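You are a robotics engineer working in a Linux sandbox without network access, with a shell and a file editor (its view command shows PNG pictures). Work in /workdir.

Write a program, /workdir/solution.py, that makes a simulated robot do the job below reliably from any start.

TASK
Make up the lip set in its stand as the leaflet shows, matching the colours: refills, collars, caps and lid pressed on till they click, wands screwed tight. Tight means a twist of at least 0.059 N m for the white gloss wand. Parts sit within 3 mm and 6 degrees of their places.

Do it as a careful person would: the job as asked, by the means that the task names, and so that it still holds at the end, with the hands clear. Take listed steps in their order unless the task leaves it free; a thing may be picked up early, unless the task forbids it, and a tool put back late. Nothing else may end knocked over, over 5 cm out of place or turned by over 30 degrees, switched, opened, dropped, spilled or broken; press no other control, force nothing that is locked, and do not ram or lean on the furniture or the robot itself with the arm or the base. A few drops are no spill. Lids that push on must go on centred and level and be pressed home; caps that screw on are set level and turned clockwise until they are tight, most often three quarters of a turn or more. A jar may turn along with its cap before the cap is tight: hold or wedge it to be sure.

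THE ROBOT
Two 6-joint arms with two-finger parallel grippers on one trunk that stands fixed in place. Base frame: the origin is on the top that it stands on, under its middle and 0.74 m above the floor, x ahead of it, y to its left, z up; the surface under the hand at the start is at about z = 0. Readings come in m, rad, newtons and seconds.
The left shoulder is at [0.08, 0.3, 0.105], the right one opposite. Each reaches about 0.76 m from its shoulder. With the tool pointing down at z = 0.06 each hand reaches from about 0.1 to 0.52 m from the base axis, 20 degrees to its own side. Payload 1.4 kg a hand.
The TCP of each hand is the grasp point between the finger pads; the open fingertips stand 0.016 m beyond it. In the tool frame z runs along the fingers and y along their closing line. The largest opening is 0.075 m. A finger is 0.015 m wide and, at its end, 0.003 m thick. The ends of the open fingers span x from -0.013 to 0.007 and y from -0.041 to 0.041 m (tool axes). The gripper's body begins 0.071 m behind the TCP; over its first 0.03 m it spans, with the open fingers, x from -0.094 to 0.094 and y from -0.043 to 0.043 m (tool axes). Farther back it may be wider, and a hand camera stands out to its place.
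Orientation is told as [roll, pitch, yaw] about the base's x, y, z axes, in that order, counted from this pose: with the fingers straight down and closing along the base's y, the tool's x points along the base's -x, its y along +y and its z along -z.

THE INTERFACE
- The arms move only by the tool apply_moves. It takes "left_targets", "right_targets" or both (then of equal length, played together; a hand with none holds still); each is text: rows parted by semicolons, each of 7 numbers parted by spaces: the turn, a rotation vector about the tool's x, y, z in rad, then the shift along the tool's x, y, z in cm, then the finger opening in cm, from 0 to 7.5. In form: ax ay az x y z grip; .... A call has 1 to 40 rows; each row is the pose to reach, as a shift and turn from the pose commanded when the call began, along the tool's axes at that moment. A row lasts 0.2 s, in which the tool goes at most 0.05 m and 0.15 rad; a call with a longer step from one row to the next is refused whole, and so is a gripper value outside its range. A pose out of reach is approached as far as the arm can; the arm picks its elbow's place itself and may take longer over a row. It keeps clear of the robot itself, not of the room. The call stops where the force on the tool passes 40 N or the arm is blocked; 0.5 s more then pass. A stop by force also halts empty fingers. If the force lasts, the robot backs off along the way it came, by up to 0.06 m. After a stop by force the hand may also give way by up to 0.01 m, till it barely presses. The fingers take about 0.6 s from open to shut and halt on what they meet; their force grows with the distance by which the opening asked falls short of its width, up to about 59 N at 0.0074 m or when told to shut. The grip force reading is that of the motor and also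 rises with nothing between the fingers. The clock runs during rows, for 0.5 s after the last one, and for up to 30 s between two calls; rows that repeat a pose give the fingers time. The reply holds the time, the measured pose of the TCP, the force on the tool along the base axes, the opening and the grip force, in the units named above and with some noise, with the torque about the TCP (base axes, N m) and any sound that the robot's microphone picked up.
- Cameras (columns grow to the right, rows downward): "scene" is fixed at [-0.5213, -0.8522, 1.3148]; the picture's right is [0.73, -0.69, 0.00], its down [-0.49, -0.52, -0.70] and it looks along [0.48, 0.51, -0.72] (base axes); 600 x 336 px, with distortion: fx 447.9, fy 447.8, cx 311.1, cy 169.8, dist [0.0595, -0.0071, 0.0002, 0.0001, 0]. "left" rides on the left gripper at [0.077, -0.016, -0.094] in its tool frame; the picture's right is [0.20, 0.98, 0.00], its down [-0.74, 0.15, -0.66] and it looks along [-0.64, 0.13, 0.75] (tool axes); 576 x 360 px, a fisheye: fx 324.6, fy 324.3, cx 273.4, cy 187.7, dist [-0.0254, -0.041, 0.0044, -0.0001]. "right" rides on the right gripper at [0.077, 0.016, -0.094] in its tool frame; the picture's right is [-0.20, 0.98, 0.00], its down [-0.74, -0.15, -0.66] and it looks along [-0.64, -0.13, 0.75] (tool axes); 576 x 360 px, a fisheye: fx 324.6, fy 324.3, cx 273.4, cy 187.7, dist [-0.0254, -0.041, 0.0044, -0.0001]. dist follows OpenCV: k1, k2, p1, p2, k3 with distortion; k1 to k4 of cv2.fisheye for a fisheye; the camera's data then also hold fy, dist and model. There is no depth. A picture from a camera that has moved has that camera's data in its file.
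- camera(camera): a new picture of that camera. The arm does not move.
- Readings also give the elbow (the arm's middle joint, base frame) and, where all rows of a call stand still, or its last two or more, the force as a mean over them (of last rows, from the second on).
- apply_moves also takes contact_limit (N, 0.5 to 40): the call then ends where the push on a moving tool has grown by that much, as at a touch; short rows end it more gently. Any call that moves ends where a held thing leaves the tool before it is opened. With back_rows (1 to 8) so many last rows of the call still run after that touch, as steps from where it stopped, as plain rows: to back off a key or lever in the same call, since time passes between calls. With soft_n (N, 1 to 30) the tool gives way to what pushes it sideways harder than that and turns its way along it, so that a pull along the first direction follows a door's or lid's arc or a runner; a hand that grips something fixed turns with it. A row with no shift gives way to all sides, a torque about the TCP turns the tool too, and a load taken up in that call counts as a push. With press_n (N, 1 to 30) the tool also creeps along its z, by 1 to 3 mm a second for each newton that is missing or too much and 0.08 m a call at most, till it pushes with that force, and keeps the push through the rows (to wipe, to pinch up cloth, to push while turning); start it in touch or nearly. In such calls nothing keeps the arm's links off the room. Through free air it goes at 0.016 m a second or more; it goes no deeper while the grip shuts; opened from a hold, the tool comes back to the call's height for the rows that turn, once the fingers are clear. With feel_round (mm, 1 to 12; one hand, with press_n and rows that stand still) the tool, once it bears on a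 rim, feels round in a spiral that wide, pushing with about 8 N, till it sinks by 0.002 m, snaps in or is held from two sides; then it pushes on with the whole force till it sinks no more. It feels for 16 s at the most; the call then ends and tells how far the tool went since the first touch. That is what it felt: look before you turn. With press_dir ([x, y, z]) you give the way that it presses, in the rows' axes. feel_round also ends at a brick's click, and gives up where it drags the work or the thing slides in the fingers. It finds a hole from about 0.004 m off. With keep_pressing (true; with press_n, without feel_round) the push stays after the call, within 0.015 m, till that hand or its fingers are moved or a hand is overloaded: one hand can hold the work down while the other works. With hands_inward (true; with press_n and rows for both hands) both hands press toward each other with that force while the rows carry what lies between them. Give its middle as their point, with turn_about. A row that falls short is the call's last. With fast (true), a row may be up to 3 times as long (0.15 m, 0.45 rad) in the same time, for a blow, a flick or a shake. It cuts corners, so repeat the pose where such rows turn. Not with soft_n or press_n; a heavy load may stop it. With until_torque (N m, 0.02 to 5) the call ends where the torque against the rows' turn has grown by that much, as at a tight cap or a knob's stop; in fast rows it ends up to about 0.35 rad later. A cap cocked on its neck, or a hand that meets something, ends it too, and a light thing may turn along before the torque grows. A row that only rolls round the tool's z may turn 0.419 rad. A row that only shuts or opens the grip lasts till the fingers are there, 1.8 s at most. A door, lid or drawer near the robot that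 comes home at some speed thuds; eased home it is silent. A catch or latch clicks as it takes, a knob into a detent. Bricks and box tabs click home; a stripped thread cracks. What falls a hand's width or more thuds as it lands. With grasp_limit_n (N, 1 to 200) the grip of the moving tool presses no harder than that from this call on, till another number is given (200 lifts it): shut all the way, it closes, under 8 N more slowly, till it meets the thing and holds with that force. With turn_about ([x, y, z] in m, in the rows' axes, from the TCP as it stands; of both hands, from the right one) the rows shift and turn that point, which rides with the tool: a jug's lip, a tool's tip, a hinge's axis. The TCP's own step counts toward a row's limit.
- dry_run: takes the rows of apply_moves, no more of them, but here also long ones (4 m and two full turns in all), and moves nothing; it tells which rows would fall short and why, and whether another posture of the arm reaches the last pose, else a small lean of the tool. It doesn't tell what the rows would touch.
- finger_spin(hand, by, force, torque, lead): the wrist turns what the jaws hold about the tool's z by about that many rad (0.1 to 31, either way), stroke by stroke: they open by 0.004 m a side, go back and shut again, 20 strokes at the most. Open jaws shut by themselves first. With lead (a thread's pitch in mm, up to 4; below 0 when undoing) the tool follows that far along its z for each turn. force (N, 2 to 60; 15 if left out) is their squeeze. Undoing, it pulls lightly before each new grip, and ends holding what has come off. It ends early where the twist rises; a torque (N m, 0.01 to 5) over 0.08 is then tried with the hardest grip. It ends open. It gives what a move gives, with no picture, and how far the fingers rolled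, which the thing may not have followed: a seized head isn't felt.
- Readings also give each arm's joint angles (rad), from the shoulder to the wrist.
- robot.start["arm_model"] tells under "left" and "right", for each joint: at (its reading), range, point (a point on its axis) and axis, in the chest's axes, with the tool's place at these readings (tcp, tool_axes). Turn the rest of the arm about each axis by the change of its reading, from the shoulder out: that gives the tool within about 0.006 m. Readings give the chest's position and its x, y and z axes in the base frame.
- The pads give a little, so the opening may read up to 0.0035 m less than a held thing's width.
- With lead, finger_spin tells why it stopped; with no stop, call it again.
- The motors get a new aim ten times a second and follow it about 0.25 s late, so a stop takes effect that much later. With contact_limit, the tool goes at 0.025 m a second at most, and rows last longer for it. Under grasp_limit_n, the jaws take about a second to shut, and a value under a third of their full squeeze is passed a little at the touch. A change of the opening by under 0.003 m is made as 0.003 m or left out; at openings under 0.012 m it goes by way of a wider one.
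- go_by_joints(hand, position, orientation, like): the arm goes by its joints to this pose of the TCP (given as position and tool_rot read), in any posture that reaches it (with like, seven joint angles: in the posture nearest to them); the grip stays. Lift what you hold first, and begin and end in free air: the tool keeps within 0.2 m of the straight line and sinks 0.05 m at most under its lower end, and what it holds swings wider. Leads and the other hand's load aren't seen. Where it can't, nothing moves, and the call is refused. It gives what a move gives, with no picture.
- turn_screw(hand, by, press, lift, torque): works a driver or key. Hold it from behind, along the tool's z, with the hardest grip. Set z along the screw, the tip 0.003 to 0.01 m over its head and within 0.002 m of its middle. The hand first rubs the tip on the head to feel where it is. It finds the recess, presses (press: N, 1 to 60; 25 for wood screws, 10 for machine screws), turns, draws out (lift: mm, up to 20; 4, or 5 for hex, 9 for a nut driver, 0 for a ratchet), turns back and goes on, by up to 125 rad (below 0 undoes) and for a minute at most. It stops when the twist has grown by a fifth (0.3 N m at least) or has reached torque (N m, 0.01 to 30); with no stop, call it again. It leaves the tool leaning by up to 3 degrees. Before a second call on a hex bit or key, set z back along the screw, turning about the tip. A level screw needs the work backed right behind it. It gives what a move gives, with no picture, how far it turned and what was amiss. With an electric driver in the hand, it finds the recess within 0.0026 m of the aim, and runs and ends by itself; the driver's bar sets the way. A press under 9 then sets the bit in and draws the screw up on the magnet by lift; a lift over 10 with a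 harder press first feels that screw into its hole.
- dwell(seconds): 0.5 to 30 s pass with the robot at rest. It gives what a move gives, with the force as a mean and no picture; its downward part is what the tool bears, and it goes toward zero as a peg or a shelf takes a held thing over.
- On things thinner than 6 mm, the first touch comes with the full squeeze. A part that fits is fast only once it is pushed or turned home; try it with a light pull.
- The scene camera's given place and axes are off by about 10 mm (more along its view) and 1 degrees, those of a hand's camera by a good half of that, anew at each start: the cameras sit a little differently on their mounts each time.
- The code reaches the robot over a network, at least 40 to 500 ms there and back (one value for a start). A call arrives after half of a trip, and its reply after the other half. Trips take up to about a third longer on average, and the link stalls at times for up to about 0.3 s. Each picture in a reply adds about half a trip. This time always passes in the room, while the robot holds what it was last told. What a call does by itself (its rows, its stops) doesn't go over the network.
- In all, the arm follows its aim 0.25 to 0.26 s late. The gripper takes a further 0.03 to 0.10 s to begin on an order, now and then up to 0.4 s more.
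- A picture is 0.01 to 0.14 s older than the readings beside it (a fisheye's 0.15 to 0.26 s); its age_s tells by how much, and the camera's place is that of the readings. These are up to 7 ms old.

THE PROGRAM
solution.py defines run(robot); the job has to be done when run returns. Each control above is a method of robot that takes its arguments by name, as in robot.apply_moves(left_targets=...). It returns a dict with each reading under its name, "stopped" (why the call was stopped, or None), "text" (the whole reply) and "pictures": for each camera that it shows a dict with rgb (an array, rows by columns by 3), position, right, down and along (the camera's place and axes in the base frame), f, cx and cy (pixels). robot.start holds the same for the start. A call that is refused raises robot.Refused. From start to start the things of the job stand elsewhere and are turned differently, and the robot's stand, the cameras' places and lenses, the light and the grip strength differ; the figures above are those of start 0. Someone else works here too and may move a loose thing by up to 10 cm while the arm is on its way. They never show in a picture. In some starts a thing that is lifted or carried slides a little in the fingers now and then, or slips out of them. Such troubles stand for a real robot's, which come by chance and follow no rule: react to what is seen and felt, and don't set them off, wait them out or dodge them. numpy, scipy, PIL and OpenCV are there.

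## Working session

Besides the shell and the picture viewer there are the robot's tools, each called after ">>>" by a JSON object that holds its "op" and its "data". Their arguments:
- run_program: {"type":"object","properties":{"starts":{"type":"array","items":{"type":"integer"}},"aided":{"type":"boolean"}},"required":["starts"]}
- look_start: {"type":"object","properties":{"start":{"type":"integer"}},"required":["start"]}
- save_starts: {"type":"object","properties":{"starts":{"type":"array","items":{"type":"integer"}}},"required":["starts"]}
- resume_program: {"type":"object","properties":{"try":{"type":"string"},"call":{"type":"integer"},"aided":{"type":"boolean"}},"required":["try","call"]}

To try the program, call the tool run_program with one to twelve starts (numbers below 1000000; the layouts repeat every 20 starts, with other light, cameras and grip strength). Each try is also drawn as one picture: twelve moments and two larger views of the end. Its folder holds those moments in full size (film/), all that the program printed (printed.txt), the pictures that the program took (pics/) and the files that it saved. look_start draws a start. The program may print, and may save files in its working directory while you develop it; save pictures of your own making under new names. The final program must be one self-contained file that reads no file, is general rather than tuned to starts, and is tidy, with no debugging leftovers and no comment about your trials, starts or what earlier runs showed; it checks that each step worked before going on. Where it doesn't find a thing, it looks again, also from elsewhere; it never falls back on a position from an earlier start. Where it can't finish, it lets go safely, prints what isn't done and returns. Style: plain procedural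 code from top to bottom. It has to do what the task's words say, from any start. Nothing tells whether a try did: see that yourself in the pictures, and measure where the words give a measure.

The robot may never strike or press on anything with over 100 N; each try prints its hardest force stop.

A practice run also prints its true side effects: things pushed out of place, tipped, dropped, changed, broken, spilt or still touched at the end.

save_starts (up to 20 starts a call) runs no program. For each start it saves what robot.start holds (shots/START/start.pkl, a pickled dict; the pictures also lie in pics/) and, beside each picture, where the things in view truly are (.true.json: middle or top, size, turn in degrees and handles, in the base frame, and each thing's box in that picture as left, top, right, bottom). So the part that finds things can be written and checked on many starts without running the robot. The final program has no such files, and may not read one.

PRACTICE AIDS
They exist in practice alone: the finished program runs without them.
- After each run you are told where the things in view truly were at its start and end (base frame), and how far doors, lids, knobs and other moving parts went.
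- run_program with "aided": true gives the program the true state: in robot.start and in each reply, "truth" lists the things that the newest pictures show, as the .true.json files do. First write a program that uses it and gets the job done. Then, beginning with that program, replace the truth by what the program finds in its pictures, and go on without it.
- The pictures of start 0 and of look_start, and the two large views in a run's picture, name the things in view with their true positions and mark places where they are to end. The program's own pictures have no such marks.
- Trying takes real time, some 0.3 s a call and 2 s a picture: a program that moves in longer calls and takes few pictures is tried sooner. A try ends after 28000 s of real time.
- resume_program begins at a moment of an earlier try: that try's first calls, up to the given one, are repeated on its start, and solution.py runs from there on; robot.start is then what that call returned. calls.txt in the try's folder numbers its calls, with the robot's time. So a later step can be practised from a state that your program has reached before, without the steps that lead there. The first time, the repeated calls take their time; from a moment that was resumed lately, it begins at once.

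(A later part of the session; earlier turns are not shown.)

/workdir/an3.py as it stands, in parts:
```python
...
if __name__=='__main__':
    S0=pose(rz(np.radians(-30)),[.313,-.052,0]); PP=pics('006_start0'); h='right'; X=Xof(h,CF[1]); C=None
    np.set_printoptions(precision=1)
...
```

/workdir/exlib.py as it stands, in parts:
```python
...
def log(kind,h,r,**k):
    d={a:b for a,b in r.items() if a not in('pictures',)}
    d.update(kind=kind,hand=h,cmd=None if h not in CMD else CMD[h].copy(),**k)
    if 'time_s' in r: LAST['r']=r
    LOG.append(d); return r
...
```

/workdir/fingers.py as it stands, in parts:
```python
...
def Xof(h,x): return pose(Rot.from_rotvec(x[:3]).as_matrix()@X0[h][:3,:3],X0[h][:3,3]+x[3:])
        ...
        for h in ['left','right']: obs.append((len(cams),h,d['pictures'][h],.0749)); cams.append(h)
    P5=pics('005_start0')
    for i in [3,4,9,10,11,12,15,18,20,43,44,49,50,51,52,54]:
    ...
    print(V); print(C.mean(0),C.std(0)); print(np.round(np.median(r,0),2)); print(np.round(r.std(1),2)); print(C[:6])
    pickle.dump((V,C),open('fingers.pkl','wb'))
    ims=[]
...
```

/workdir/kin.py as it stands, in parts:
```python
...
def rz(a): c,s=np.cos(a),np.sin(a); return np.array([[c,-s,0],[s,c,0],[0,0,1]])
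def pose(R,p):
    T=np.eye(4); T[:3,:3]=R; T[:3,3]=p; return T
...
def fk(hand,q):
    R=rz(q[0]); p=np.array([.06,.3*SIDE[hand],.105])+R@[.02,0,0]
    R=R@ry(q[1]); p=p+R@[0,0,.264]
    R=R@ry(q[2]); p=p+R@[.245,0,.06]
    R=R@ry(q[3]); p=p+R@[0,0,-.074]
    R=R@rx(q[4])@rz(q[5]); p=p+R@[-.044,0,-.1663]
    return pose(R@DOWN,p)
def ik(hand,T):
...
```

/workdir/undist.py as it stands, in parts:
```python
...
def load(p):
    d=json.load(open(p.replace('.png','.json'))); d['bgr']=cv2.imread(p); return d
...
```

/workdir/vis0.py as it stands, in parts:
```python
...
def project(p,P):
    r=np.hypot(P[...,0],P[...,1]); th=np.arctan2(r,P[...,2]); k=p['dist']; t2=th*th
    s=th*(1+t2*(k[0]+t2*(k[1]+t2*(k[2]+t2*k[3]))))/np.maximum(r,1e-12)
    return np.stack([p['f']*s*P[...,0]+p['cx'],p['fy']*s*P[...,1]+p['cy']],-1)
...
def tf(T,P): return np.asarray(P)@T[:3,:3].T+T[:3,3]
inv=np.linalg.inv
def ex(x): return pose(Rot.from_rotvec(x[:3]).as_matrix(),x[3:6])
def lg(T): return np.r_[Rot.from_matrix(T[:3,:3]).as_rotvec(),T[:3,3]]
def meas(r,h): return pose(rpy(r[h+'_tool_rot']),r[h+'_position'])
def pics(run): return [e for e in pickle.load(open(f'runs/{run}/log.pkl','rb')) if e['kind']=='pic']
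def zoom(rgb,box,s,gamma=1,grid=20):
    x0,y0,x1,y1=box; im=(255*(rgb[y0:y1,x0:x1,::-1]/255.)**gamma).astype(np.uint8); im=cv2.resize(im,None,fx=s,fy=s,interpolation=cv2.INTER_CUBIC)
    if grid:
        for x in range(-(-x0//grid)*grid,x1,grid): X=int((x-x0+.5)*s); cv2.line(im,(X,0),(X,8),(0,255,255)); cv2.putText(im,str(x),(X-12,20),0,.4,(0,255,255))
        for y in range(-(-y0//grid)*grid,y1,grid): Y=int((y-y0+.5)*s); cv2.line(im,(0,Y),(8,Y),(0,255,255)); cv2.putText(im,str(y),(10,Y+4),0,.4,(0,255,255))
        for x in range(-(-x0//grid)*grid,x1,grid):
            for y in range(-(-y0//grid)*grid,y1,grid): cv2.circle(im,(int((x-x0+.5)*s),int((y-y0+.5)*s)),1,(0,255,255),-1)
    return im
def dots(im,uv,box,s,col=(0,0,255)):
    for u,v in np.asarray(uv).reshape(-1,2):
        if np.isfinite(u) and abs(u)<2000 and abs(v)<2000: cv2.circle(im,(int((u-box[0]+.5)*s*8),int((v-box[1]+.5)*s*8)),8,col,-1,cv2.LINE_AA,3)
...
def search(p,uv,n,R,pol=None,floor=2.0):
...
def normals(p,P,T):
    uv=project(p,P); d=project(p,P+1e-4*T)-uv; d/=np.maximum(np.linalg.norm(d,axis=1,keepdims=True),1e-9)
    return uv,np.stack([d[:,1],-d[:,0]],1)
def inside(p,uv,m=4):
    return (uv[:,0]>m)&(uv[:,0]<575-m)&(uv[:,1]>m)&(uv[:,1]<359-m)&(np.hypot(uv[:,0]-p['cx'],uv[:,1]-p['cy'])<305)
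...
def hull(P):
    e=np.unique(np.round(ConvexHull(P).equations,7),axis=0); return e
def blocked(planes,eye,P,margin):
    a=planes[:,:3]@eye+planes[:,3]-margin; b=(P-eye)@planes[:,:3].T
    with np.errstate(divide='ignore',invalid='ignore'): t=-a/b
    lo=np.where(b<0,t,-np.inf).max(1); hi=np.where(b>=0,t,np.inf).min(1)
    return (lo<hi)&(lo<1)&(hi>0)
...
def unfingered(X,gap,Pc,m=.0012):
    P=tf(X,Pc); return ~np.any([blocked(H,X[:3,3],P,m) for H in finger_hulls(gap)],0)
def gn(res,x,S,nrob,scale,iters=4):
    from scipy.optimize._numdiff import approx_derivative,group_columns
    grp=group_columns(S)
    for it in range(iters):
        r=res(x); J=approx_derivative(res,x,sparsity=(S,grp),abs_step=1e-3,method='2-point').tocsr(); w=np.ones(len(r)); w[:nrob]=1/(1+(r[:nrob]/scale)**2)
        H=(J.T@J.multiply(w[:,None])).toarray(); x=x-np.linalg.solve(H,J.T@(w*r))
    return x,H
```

View /workdir/v/a.png

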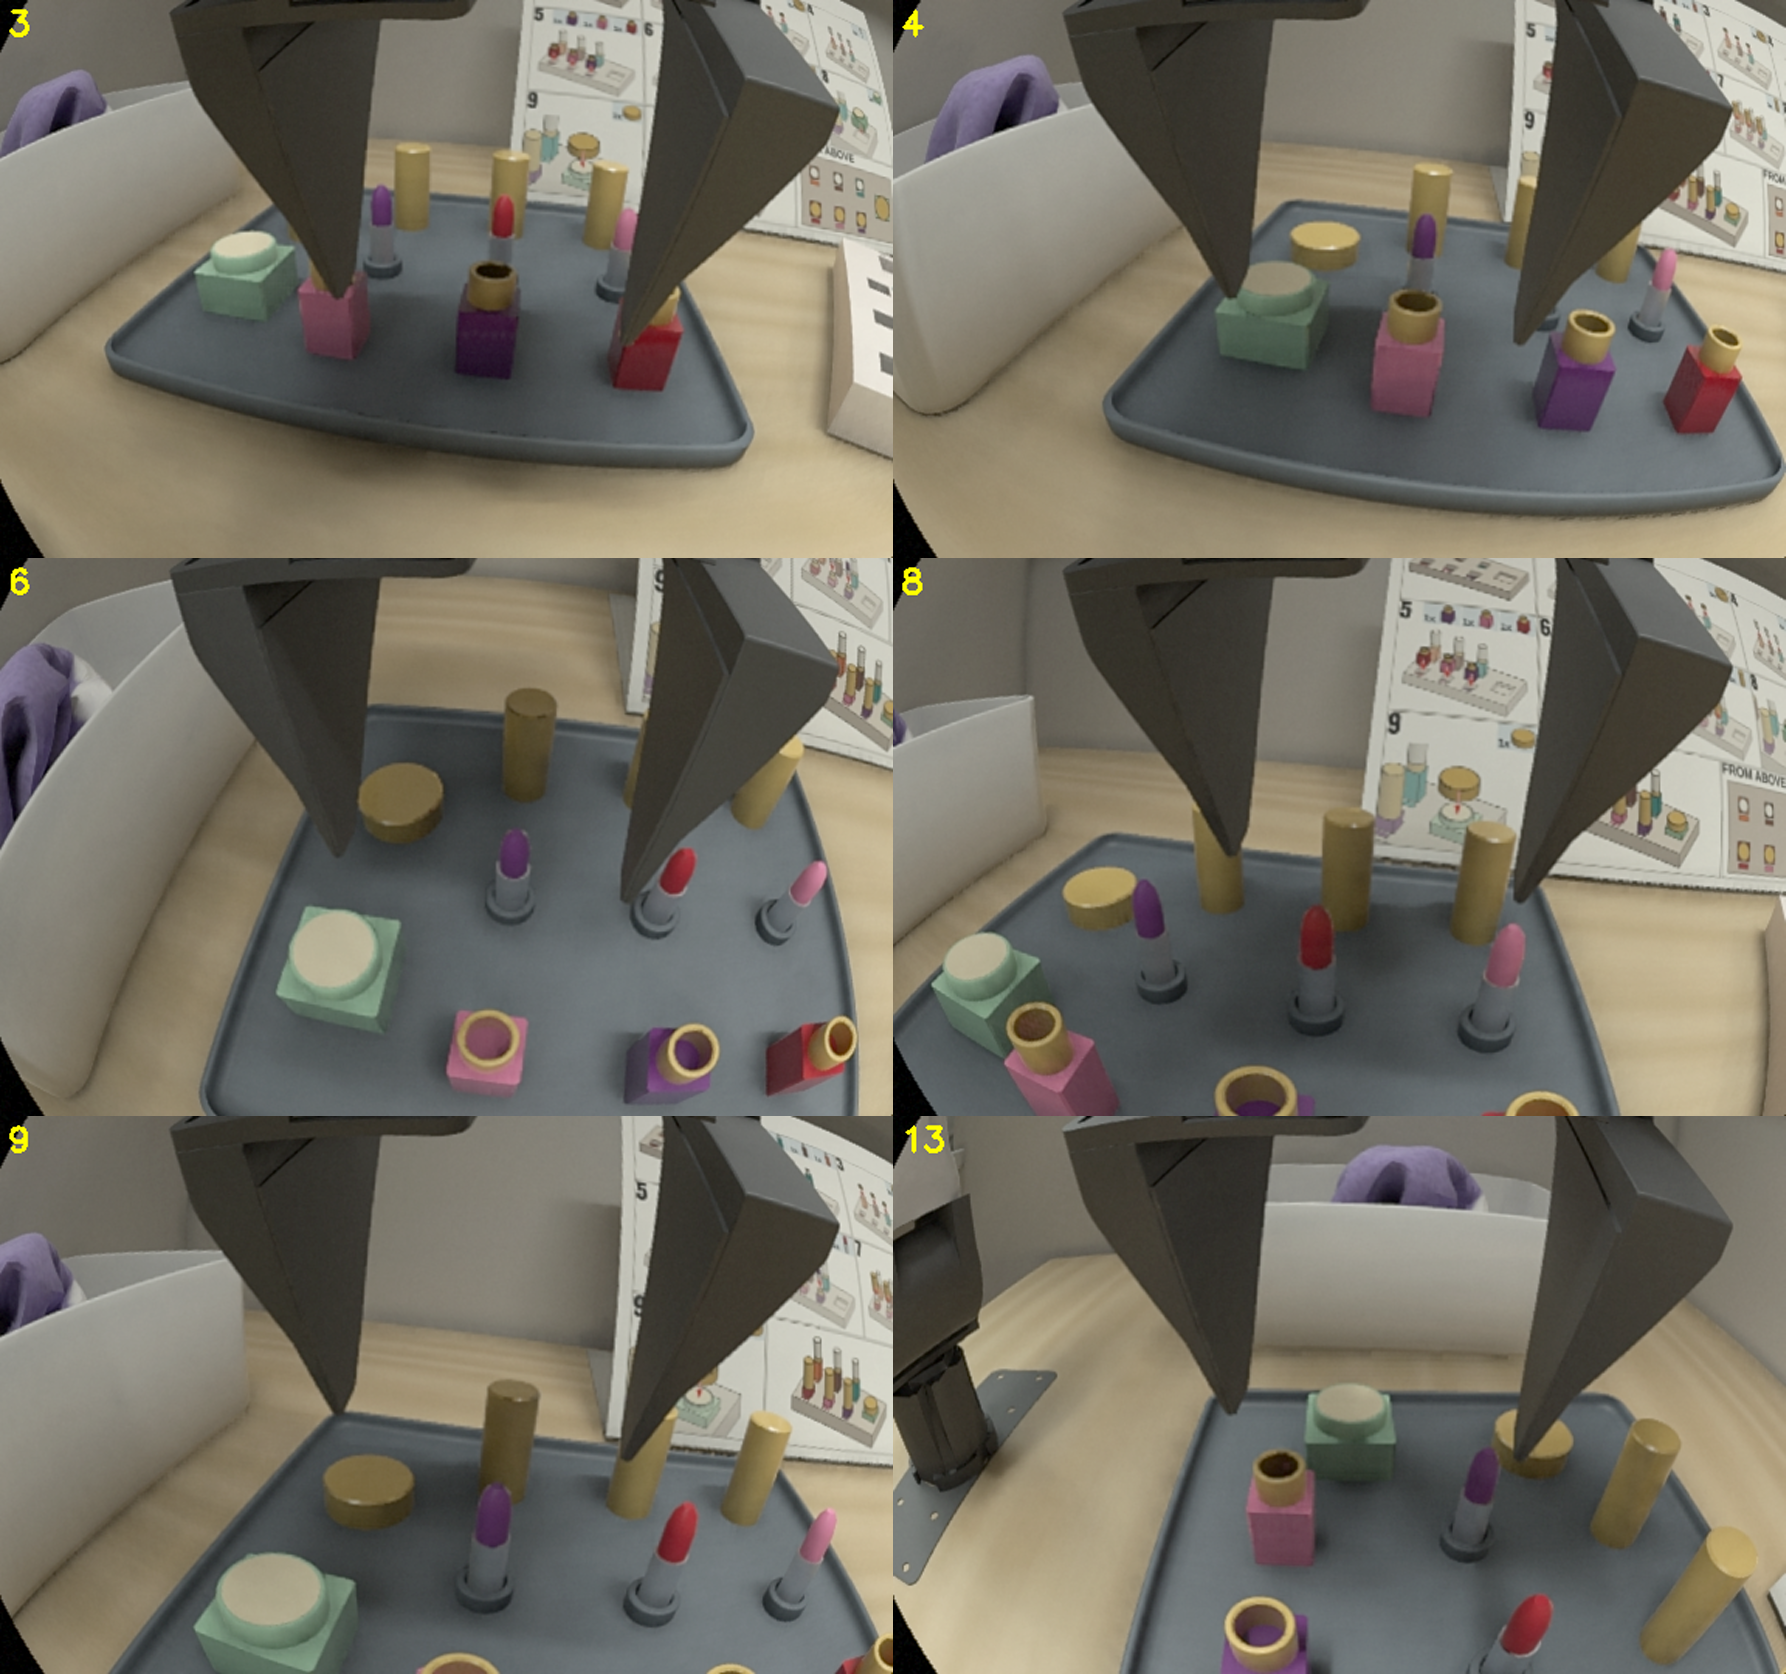

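View /workdir/v/b.png

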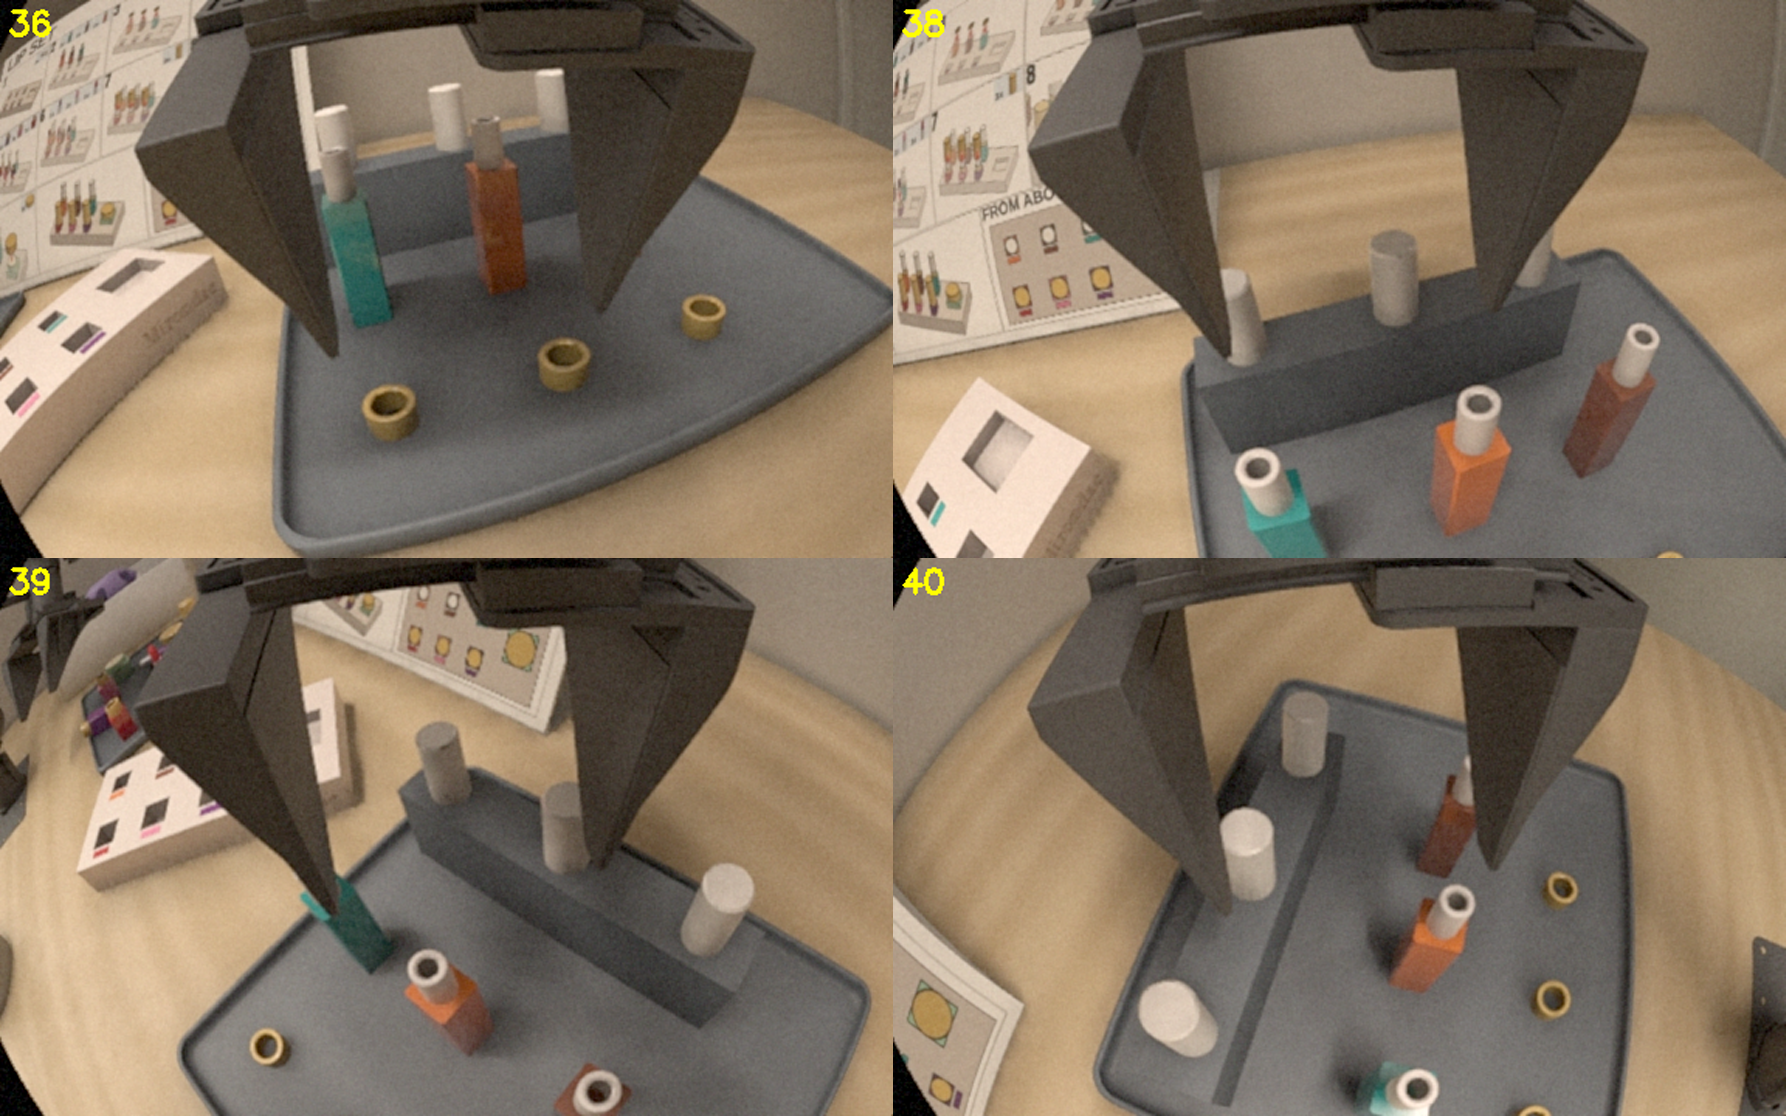

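```bash
cd /workdir; cat > body.py <<'E'
from vis0 import *
# pieces: (form, half width at foot, at top, z0, z1); rings: (radius, z)
def shapes(D):
    return {
 'tube':dict(pieces=[('box',D['tw'],D['tw'],0,D['th']),('round',D['tn'],D['tn'],D['th'],78)],rings=[(D['tn'],78),(D['tb'],78),(D['tn'],D['th'])]),
 'case':dict(pieces=[('box',D['cw'],D['cw'],0,D['ch']),('round',D['cn'],D['cn'],D['ch'],D['ct'])],rings=[(D['cn'],D['ct']),(D['cb'],D['ct']),(D['cn'],D['ch'])]),
 'pot':dict(pieces=[('box',D['pw'],D['pw'],0,D['ph']),('round',D['pn'],D['pn'],D['ph'],D['pt'])],rings=[(D['pb'],D['pt']),(D['pn'],D['ph'])]),
 'collar':dict(pieces=[('round',D['kr'],D['kr'],0,D['kh'])],rings=[(D['kr'],0),(D['kr'],D['kh']),(D['kb'],D['kh'])]),
 'cap':dict(pieces=[('round',D['ar'],D['ar'],0,D['ah'])],rings=[(D['ar'],0),(D['ar'],D['ah'])]),
 'lid':dict(pieces=[('round',D['lr'],D['lr'],0,D['lh'])],rings=[(D['lr'],0),(D['lr'],D['lh'])]),
 'wand':dict(pieces=[('round',D['wr'],D['wr'],D['w0'],D['w1'])],rings=[(D['wr'],D['w0']),(D['wr'],D['w1'])]),
 'refill':dict(pieces=[('round',D['rr'],D['rr'],0,D['rh']),('round',D['r1'],D['r2'],D['rh'],36),('round',D['r2'],D['r3'],36,42),('round',D['r3'],D['r4'],42,46.5)],rings=[(D['r1'],D['rh'])]),
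 'holder':dict(pieces=[('round',D['hr'],D['hr'],0,D['hh'])],rings=[(D['hr'],0),(D['hr'],D['hh'])]),
    }
D0=dict(tw=9,th=60,tn=6,tb=3.5,cw=11,ch=30,cn=9,cb=7,ct=42,pw=19,ph=22,pn=16,pb=14.5,pt=30,kr=9,kh=10,kb=6.5,ar=11.5,ah=53,lr=18.5,lh=12,wr=9,w0=48,w1=78,rr=6.5,rh=26,r1=5.5,r2=5.5,r3=4.5,r4=2.5,hr=10,hh=6)
def segs(a,b,n):
    t=(np.arange(n)[:,None]+.5)/n; t=.5+(t-.5)*.9; a=np.array(a,float); b=np.array(b,float)
    return a+(b-a)*t,np.tile((b-a)/np.linalg.norm(b-a),(n,1))
def edges(sh,eye,N=None):
    out=[]
    for f,r0,r1,z0,z1 in sh['pieces']:
        if f=='box':
            c=np.array([[-1,-1],[1,-1],[1,1],[-1,1],[-1,-1]])*r0
            for j in range(4): out+=[segs([*c[j],z],[*c[j+1],z],5) for z in(z0,z1)]+[segs([*c[j],z0],[*c[j],z1],8)]
        else:
            az=np.arctan2(eye[1],eye[0]); a=np.arccos(np.clip((r0+(r1-r0)/(z1-z0)*(eye[2]*1e3-z0))/(np.hypot(eye[0],eye[1])*1e3),-1,1))
            for b in(az+a,az-a): out.append(segs([r0*np.cos(b),r0*np.sin(b),z0],[r1*np.cos(b),r1*np.sin(b),z1],6))
    a=np.arange(20)*np.pi/10
    for r,z in sh['rings']: out.append((np.c_[r*np.cos(a),r*np.sin(a),z+0*a],np.c_[-np.sin(a),np.cos(a),0*a]))
    return np.vstack([o[0] for o in out])*1e-3,np.vstack([o[1] for o in out])
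def solids(sh):
    out=[]
    for f,r0,r1,z0,z1 in sh['pieces']:
        a=np.arange(4)*np.pi/2+np.pi/4 if f=='box' else np.arange(20)*np.pi/10; k=2**.5 if f=='box' else 1
        out.append(hull(np.vstack([np.c_[k*r*np.cos(a),k*r*np.sin(a),z+0*a] for r,z in((r0,z0),(r1,z1))])*1e-3))
    return out
E
cat > partba.py <<'E'
from body import *
from fingers import Xof
from scipy.sparse import lil_matrix
import sys
np.set_printoptions(precision=2,suppress=True,linewidth=170)
V,CF=pickle.load(open('fingers.pkl','rb'))
h=sys.argv[1]
if h=='left':
    PP=pics('006_start0')[:18]; yaw=92; dq=np.array([-.005,.01,-.008,.015,.008,-.022])
    B=[('case',.275,.141),('case',.271,.265),('case',.273,.203),('pot',.294,.322),('refill',.343,.205),('refill',.345,.143),('refill',.341,.267),('holder',.343,.205),('holder',.345,.143),('holder',.341,.267),('cap',.411,.269),('cap',.413,.207),('cap',.415,.145),('lid',.374,.325)]
else:
    PP=pics('005_start0')[31:42]+pics('006_start0')[18:19]; yaw=95; dq=np.array([-.033,.016,-.012,.037,.029,.022])
    B=[('tube',.334,-.303),('tube',.339,-.365),('tube',.328,-.241),('collar',.259,-.247),('collar',.264,-.309),('collar',.269,-.371),('wand',.4,-.235),('wand',.4055,-.297),('wand',.411,-.359)]
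X=Xof(h,CF[int(h=='right')]); K=list(D0); D=np.array([D0[k] for k in K],float); Di=D.copy()
Bp=np.array([[x*1e3,y*1e3,np.radians(yaw)*1e3] for _,x,y in B]); Bi=Bp.copy()
Cs=[fk(h,ik(h,meas(e['reading'],h))+dq)@X for e in PP]; C0=[c.copy() for c in Cs]
def Tb(k,b): return pose(rz(b[2]*1e-3),[b[0]*1e-3,b[1]*1e-3,.011 if k=='wand' else .005])
def allpts(SH,Bp,C):
    P=[];T=[];I=[]
    for i,((k,_,_),b) in enumerate(zip(B,Bp)):
        A=Tb(k,b); p,t=edges(SH[k],tf(inv(A),C[:3,3])); P.append(tf(A,p)); T.append(t@A[:3,:3].T); I+=[i]*len(p)
    return np.vstack(P),np.vstack(T),np.array(I)
def visible(SH,Bp,C,P,I):
    v=np.ones(len(P),bool)
    for i,((k,_,_),b) in enumerate(zip(B,Bp)):
        A=inv(Tb(k,b))
        for H in solids(SH[k]): v&=~blocked(H,tf(A,C[:3,3]),tf(A,P),np.where(I==i,-.0003,.0006)[:,None])
    return v
SH=shapes(dict(zip(K,D)))
for j,e in enumerate(PP):
    p=e['pic']; C=Cs[j]; P,T,I=allpts(SH,Bp,C); Ti=inv(C); uv,n=normals(p,tf(Ti,P),T@Ti[:3,:3].T); v=visible(SH,Bp,C,P,I)&inside(p,uv,10)&unfingered(X,.075,tf(Ti,P),.003)
    g=cv2.GaussianBlur(p['rgb'].astype(np.float32),(0,0),1.2); d=np.stack(np.meshgrid(*[np.arange(-.01,.0101,.001)]*2,[-.003,0,.003]),-1).reshape(-1,3); n=n[v].astype(np.float32)
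    uv=project(p,tf(Ti,P[v][None]+d[:,None])).astype(np.float32); f=lambda m:cv2.remap(g,m[...,0],m[...,1],cv2.INTER_LINEAR,borderMode=cv2.BORDER_REPLICATE)
    sc=np.sqrt(np.linalg.norm(f(uv+1.5*n)-f(uv-1.5*n),axis=2)).mean(1); Cs[j]=pose(np.eye(3),-d[sc.argmax()])@C; print(d[sc.argmax()]*1e3,end=' ')
nd=len(D); nb=Bp.size
for R in [5,4,3,3,2,2,1.5,1.5]:
    SH=shapes(dict(zip(K,D))); M=[]
    for e,C in zip(PP,Cs):
        p=e['pic']; P,T,I=allpts(SH,Bp,C); Ti=inv(C); Pc=tf(Ti,P); uv,n=normals(p,Pc,T@Ti[:3,:3].T); d,w=search(p,uv,n,R); w=np.clip(w/12,0,1)*inside(p,uv)*unfingered(X,.075,Pc)*visible(SH,Bp,C,P,I); M.append((uv+n*d[:,None],n,w))
    def res(x,parts=False):
        SH=shapes(dict(zip(K,x[:nd]))); b=x[nd:nd+nb].reshape(-1,3); r=[]; pr=[]
        for e,C,Cp,(m,n,w),c in zip(PP,Cs,C0,M,x[nd+nb:].reshape(-1,6)*1e-3):
            r.append(((project(e['pic'],tf(inv(C@ex(c)),allpts(SH,b,C)[0]))-m)*n).sum(1)*w); pr.append(lg(inv(Cp)@C@ex(c))/np.r_[[.015]*3,[.005]*3])
        if parts: return r
        return np.r_[np.concatenate(r)/.4,(x[:nd]-Di)/2,((b-Bi)/np.array([[(3 if k=='lid' else .3)]*2+[10] for k,_,_ in B])).ravel(),np.concatenate(pr)]
    x=np.r_[D,Bp.ravel(),np.zeros(6*len(PP))]; n=len(P); N=len(res(x)); S=lil_matrix((N,len(x))); S[:N-6*len(PP),:nd]=1
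    for k in range(len(PP)):
        S[k*n:k*n+n,nd+nb+6*k:nd+nb+6*k+6]=1; S[N-6*len(PP)+6*k:N-6*len(PP)+6*k+6,nd+nb+6*k:nd+nb+6*k+6]=1
        for i in range(len(B)): S[k*n+np.where(I==i)[0][0]:k*n+np.where(I==i)[0][-1]+1,nd+3*i:nd+3*i+3]=1
    for k in range(nb): S[n*len(PP)+nd+k,nd+k]=1
    x,H=gn(res,x,S,n*len(PP),R*.6,2); r=np.array(res(x,True)); D=x[:nd]; Bp=x[nd:nd+nb].reshape(-1,3); Cs=[C@ex(c) for C,c in zip(Cs,x[nd+nb:].reshape(-1,6)*1e-3)]
    print(R,np.median(abs(r[r!=0])))
print({k:round(float(d),2) for k,d,d0 in zip(K,D,Di) if abs(d-d0)>1e-4}); print(Bp)
for e,C in zip(PP,Cs): print((ik(h,C@inv(X))-ik(h,meas(e['reading'],h)))*1e3,ik(h,meas(e['reading'],h)))
ims=[]; SH=shapes(dict(zip(K,D)))
for j in ([4,6,8,13] if h=='left' else [5,7,8,4]):
    p=PP[j]['pic']; P,T,I=allpts(SH,Bp,Cs[j]); box=(40,0,520,300); im=zoom(p['rgb'],box,1.9,.7,0); dots(im,project(p,tf(inv(Cs[j]),P[M[j][2]>0])),box,1.9,(255,255,0)); ims.append(im[::-1,::-1])
cv2.imwrite(f'v/{h}.png',np.vstack([np.hstack(ims[:2]),np.hstack(ims[2:])]))
E
export OMP_NUM_THREADS=1 OPENBLAS_NUM_THREADS=1; (time python3 partba.py left > l.txt 2>&1) & time python3 partba.py right > r.txt 2>&1; wait; cat l.txt r.txt
```

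```text
[-0.  3.  0.] [-1. -1.  3.] [1. 2. 3.] [ 1. -0.  3.] [-0.  3.  3.] [-2.  3.  0.] [-1.  2.  0.] [-2. -0.  0.] [-0. -1.  3.] [2. 2. 0.] [-2. -0.  0.] [-1.  1.  0.] [-1.  2.  0.] [-1.  3.  0.] [-1.  2.  0.] [-1. -0. -3.] [-1.  2. -3.] [-2.  3.  0.] 5 0.38467927119122514
4 0.29745825728385633
3 0.27114223783369984
3 0.26780026129171774
2 0.25309099416425446
2 0.24918898805662018
1.5 0.24098925196414617
1.5 0.2377927280830594
{'cw': 10.84, 'ch': 29.19, 'cn': 8.65, 'cb': 6.62, 'ct': 40.56, 'pw': 18.85, 'ph': 20.84, 'pn': 16.3, 'pb': 15.0, 'pt': 29.62, 'ar': 11.41, 'ah': 51.66, 'lr': 19.1, 'lh': 12.75, 'rr': 6.17, 'rh': 27.27, 'r1': 5.2, 'r2': 5.4, 'r3': 4.75, 'r4': 2.68, 'hr': 10.53, 'hh': 6.78}
[[ 275.02  140.77 1616.  ]
 [ 271.07  264.81 1604.64]
 [ 273.08  202.75 1605.93]
 [ 294.37  322.54 1597.46]
 [ 342.99  204.97 1605.71]
 [ 345.08  142.9  1605.7 ]
 [ 341.    266.97 1605.7 ]
 [ 343.18  204.92 1605.7 ]
 [ 345.09  142.93 1605.71]
 [ 341.19  266.99 1605.7 ]
 [ 410.72  269.08 1605.7 ]
 [ 412.66  207.17 1605.7 ]
 [ 414.55  145.28 1605.69]
 [ 382.98  324.94 1605.73]]
[ -5.06   0.77   3.86   1.43  -1.35 -23.74] [-0.34  0.11  0.07 -0.19 -0.01  0.33]
[  2.32  -1.2    9.03  -1.04   3.22 -23.36] [-0.55  0.19  0.06 -0.24 -0.01  0.05]
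[ -8.06   0.91  10.63  -2.37   3.17 -23.6 ] [-0.49 -0.28  0.57 -0.52  0.11  0.46]
[ -5.22   2.29  14.82  -7.11   8.09 -25.07] [-0.66 -0.52  0.83 -0.66  0.25  0.6 ]
[-10.25  -3.07  14.22  -6.17   1.79 -22.09] [-0.19 -0.62  0.88 -0.68  0.09  0.2 ]
[ -5.05  -4.75   8.    -5.12  -3.08 -20.4 ] [-0.12 -0.12  0.48 -0.36  0.01  0.13]
[ -4.71  -1.39   4.75   0.22  -2.54 -20.57] [-0.09  0.1   0.28 -0.37  0.01  0.1 ]
[  0.08   0.41   3.8   -1.6    1.7  -24.99] [-0.35  0.21  0.14 -0.36  0.    0.34]
[ -0.85   2.78  11.44  -3.58   3.5  -28.73] [-0.48 -0.19  0.58 -0.84  0.22  0.42]
[ -7.49  -4.3   13.92  -4.74   1.63 -22.74] [-0.13 -0.32  0.68 -0.86  0.07  0.13]
[  5.62  -0.96   5.19  -2.98  -4.13 -26.28] [-0.34  0.24  0.11 -0.36 -0.   -0.69]
[  1.56  -1.61  11.35  -6.94  -3.58 -27.06] [-0.26 -0.11  0.46 -0.43 -0.32 -1.28]
[ -5.9   -0.78   5.7   -3.96   0.13 -21.52] [-0.27  0.06  0.32 -0.39 -0.01  0.25]
[ -4.56  12.77  -3.45   3.54  -2.75 -14.28] [-0.29 -0.08  0.43 -0.32  0.33  1.68]
[ -8.32   3.71  -0.8    3.83   0.01 -17.56] [-0.06  0.17  0.2  -0.36  0.01  1.12]
[  2.46   0.45   2.03   1.    -3.31 -23.03] [-0.14  0.42 -0.15 -0.29  0.01  0.16]
[ -1.27   4.    -2.53   4.61   0.27 -25.41] [-0.3   0.47 -0.21 -0.27  0.    0.28]
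[ -3.75  -1.01   5.31  -2.14  -4.97 -22.49] [-0.06  0.04  0.15 -0.2   0.01  0.07]
[-4. -7.  0.] [-4. -7.  0.] [-4. -6.  0.] [-4. -5.  0.] [-5. -3.  3.] [-2. -5.  3.] [-2. -7.  3.] [-2. -8.  0.] [-5. -5.  0.] [-7. -9.  0.] [-4. -4.  0.] [-1. -5.  0.] 5 0.32688488675858984
4 0.2600865737977007
3 0.2412239642042773
3 0.2426160159748224
2 0.23265914603003035
2 0.23060433484205733
1.5 0.22617613324120567
1.5 0.22612416259780618
{'tw': 8.87, 'th': 58.61, 'tn': 6.0, 'tb': 3.34, 'kr': 8.96, 'kh': 9.27, 'kb': 6.3, 'wr': 9.06, 'w0': 43.75, 'w1': 77.17}
[[ 333.78 -303.03 1627.78]
 [ 339.18 -365.27 1647.47]
 [ 328.37 -240.73 1633.48]
 [ 257.83 -246.76 1658.07]
 [ 263.24 -309.22 1658.07]
 [ 268.62 -371.66 1658.06]
 [ 400.74 -234.49 1658.06]
 [ 406.04 -296.85 1658.06]
 [ 411.54 -359.15 1658.06]]
[-20.25  35.09 -37.03  48.9   41.63   9.99] [-0.01  0.06  0.12 -0.18  0.01  0.  ]
[-21.81  36.45 -42.51  52.94  42.49  11.31] [-0.01  0.15  0.07 -0.21  0.01  0.  ]
[-24.33  38.16 -34.9   45.68  43.6   12.76] [-0.   -0.06  0.28 -0.22  0.01 -0.  ]
[-25.46  34.39 -26.68  39.03  43.45  13.71] [-0.   -0.17  0.46 -0.28  0.01 -0.  ]
[-25.51  36.18 -26.61  38.69  39.16  13.03] [ 0.08 -0.14  0.65 -0.53  0.01 -0.09]
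[-37.65  33.74  -5.55  16.6   55.65  26.35] [ 0.12 -0.54  0.89 -0.76 -0.04 -0.12]
[-24.8   31.92 -11.11  28.4   50.57  17.42] [ 0.11 -0.46  0.69 -0.65 -0.04 -0.11]
[-16.55  33.6  -32.94  48.99  42.5   10.08] [ 0.07  0.05  0.24 -0.54 -0.03 -0.09]
[-29.59  34.87 -45.77  49.04  44.03  14.57] [ 0.1   0.29 -0.03 -0.17  0.03  0.91]
[ -7.72  44.75 -57.25  56.31  45.64   3.73] [-0.1   0.34 -0.06 -0.15  0.01 -0.93]
[-27.93  35.53 -43.53  50.81  37.88  13.51] [ 0.21  0.31 -0.09 -0.11  0.01  0.28]
[-29.97  30.69 -33.29  49.47  43.88  18.42] [ 0.26  0.06  0.08 -0.14  0.01  0.26]
real	0m18.684s
user	0m18.349s
sys	0m0.204s

real	0m42.137s
user	0m41.504s
sys	0m0.475s
```

View /workdir/v/left.png

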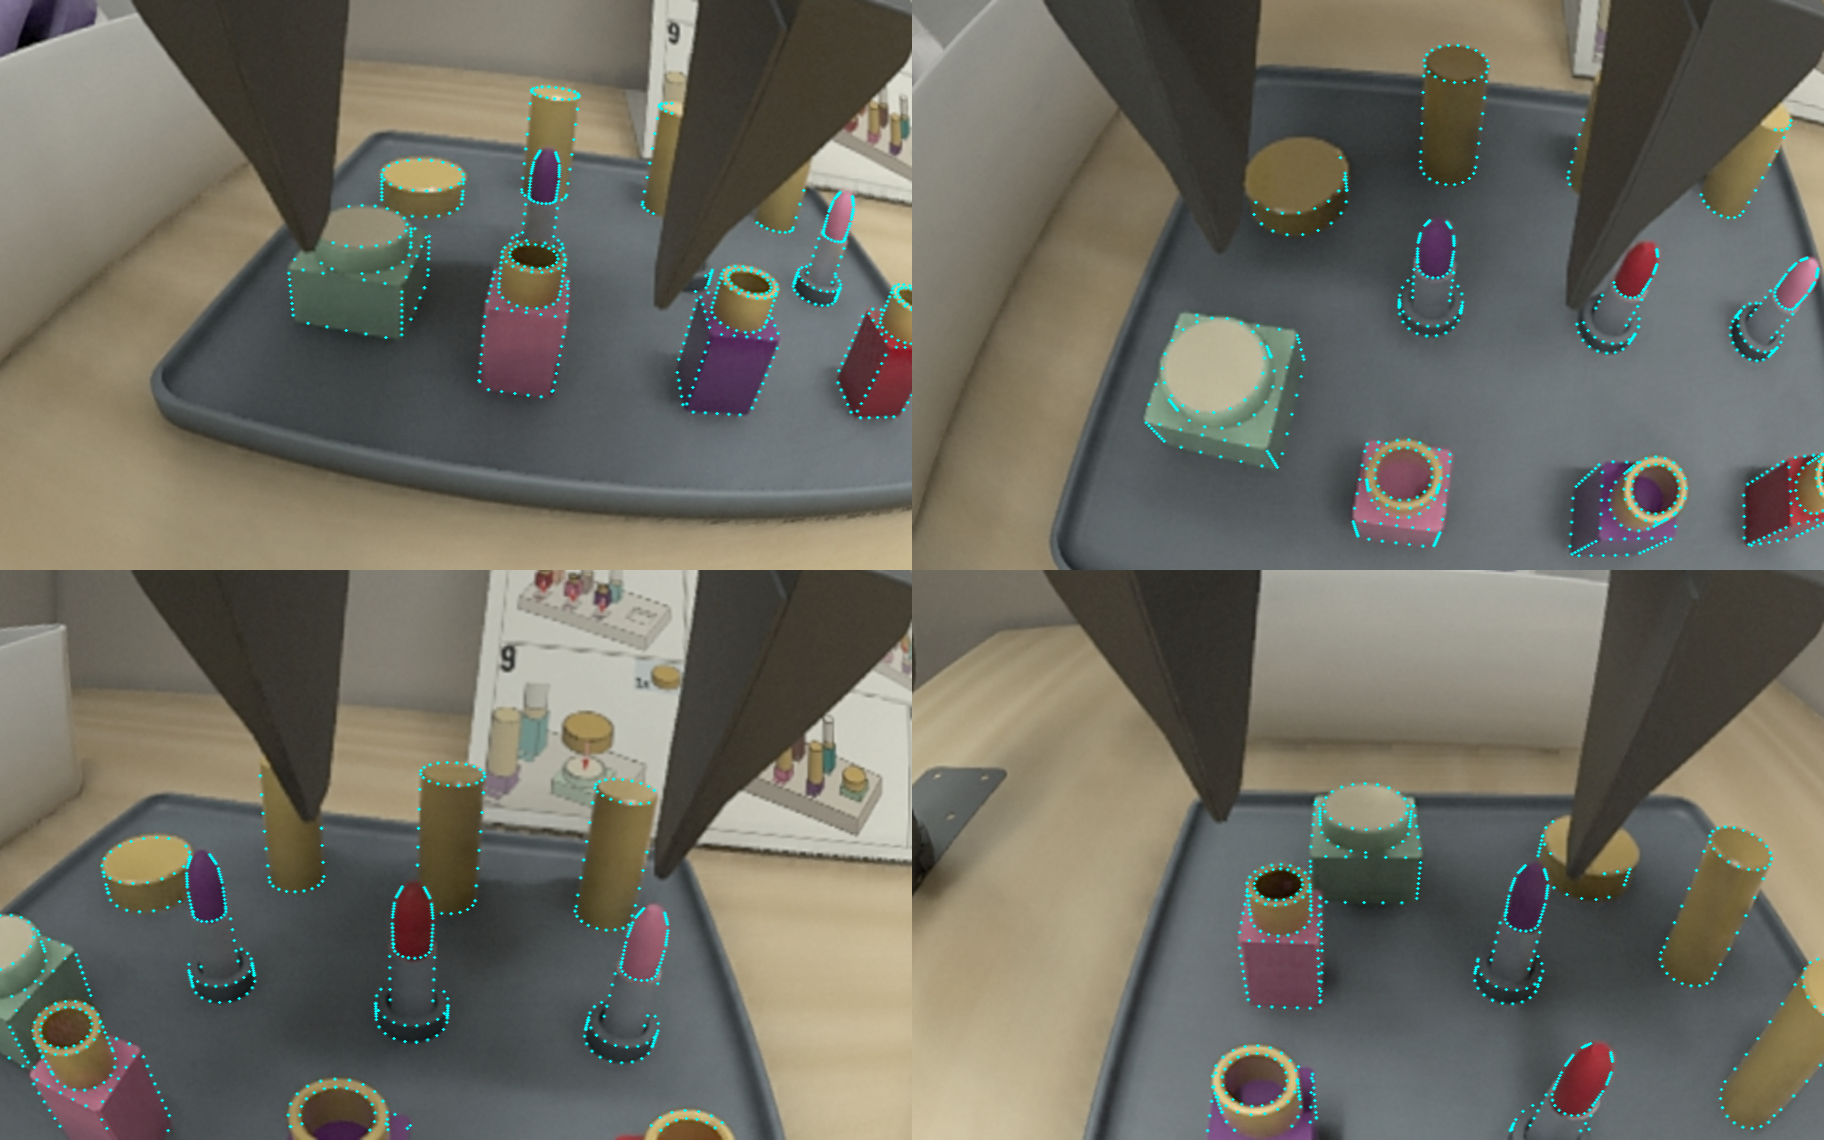

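```bash
cd /workdir; cat > an4.py <<'E'
from vis0 import *
np.set_printoptions(precision=2,suppress=True,linewidth=170)
def jac(h,q):
    T=fk(h,q); J=[]
    for e in np.eye(6):
        U=fk(h,q+e*1e-6); J.append(np.r_[U[:3,3]-T[:3,3],Rot.from_matrix(U[:3,:3]@T[:3,:3].T).as_rotvec()]/1e-6)
    return np.array(J).T
if __name__=='__main__':
  for run in ['004_start0','006_start0']:
    L=pickle.load(open(f'runs/{run}/log.pkl','rb'))
    for h in ['left','right']:
        E=[];Tq=[];Dir=[];prev=None
        for e in L:
            if e['hand']!=h or e['kind']!='mv': continue
            qm=ik(h,meas(e,h)); qc=ik(h,e['cmd']); E.append(qc-qm); Tq.append(jac(h,qm).T@np.r_[e[h+'_ft_force'],e[h+'_moment']]); Dir.append(0*qm if prev is None else qm-prev); prev=qm
        E=np.array(E);Tq=np.array(Tq);Dir=np.array(Dir)
        for j in range(6):
            a=np.polyfit(E[:,j],Tq[:,j],1); up=Dir[:,j]>.006; dn=Dir[:,j]<-.006
            print(run,h,j,'kp %.1f off %.2f res %.2f'%(-a[0],a[1],np.std(Tq[:,j]-np.polyval(a,E[:,j]))),'lag+ %.1f±%.1f (%d) lag- %.1f±%.1f (%d)'%(E[up,j].mean()*1e3,E[up,j].std()*1e3,up.sum(),E[dn,j].mean()*1e3,E[dn,j].std()*1e3,dn.sum()))
E
python3 an4.py
```

```text
004_start0 left 0 kp 29.4 off -0.03 res 0.17 lag+ 7.4±1.2 (4) lag- -6.0±0.6 (4)
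004_start0 left 1 kp 3.0 off -0.07 res 0.34 lag+ 18.7±2.0 (3) lag- -27.5±2.4 (3)
004_start0 left 2 kp 68.2 off -0.27 res 0.51 lag+ 10.0±2.4 (4) lag- -18.1±4.9 (3)
004_start0 left 3 kp -0.7 off -0.16 res 0.43 lag+ 19.2±3.7 (8) lag- -20.1±3.0 (6)
004_start0 left 4 kp 3.4 off -0.04 res 0.11 lag+ 13.6±3.2 (7) lag- -13.5±3.2 (7)
004_start0 left 5 kp 4.5 off -0.01 res 0.04 lag+ 22.8±2.0 (6) lag- -22.0±2.8 (7)
004_start0 right 0 kp 41.0 off -0.05 res 0.16 lag+ 9.0±1.5 (4) lag- -5.7±2.7 (4)
004_start0 right 1 kp -1.7 off -0.06 res 0.39 lag+ 16.6±1.6 (3) lag- -24.9±1.2 (3)
004_start0 right 2 kp 89.4 off -0.43 res 0.51 lag+ 8.7±3.4 (5) lag- -19.2±3.5 (3)
004_start0 right 3 kp 14.5 off -0.27 res 0.51 lag+ 17.6±1.6 (8) lag- -12.0±7.4 (8)
004_start0 right 4 kp 1.0 off -0.09 res 0.12 lag+ 20.3±1.1 (5) lag- -16.6±1.9 (7)
004_start0 right 5 kp 5.9 off 0.02 res 0.04 lag+ 17.1±2.6 (6) lag- -16.3±1.5 (7)
006_start0 left 0 kp 2.4 off -0.02 res 0.17 lag+ 67.1±29.5 (8) lag- 37.1±24.1 (9)
006_start0 left 1 kp -26.0 off 0.02 res 0.30 lag+ 20.9±6.0 (9) lag- -10.1±11.8 (8)
006_start0 left 2 kp 75.8 off -0.27 res 0.71 lag+ 10.8±8.4 (8) lag- -27.7±7.7 (8)
006_start0 left 3 kp -35.4 off 0.18 res 0.89 lag+ 12.7±8.3 (7) lag- -12.2±14.9 (8)
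006_start0 left 4 kp -2.5 off -0.04 res 0.11 lag+ 5.3±13.2 (5) lag- -27.1±23.5 (6)
006_start0 left 5 kp 1.4 off -0.05 res 0.11 lag+ -25.2±23.9 (7) lag- -75.5±30.3 (10)
006_start0 right 0 kp 18.4 off -0.01 res 0.18 lag+ 7.8±4.2 (5) lag- -5.2±0.5 (3)
006_start0 right 1 kp 12.4 off 0.17 res 0.51 lag+ 18.4±2.7 (5) lag- -32.3±1.9 (2)
006_start0 right 2 kp 82.5 off 0.24 res 0.67 lag+ 12.6±4.8 (4) lag- -17.4±4.2 (3)
006_start0 right 3 kp 5.4 off 0.07 res 0.66 lag+ 9.6±4.0 (5) lag- -13.5±5.7 (6)
006_start0 right 4 kp 5.3 off -0.07 res 0.09 lag+ 14.0±0.0 (1) lag- -13.7±2.4 (3)
006_start0 right 5 kp 5.0 off 0.02 res 0.03 lag+ 13.8±0.8 (3) lag- -15.8±3.8 (6)
```

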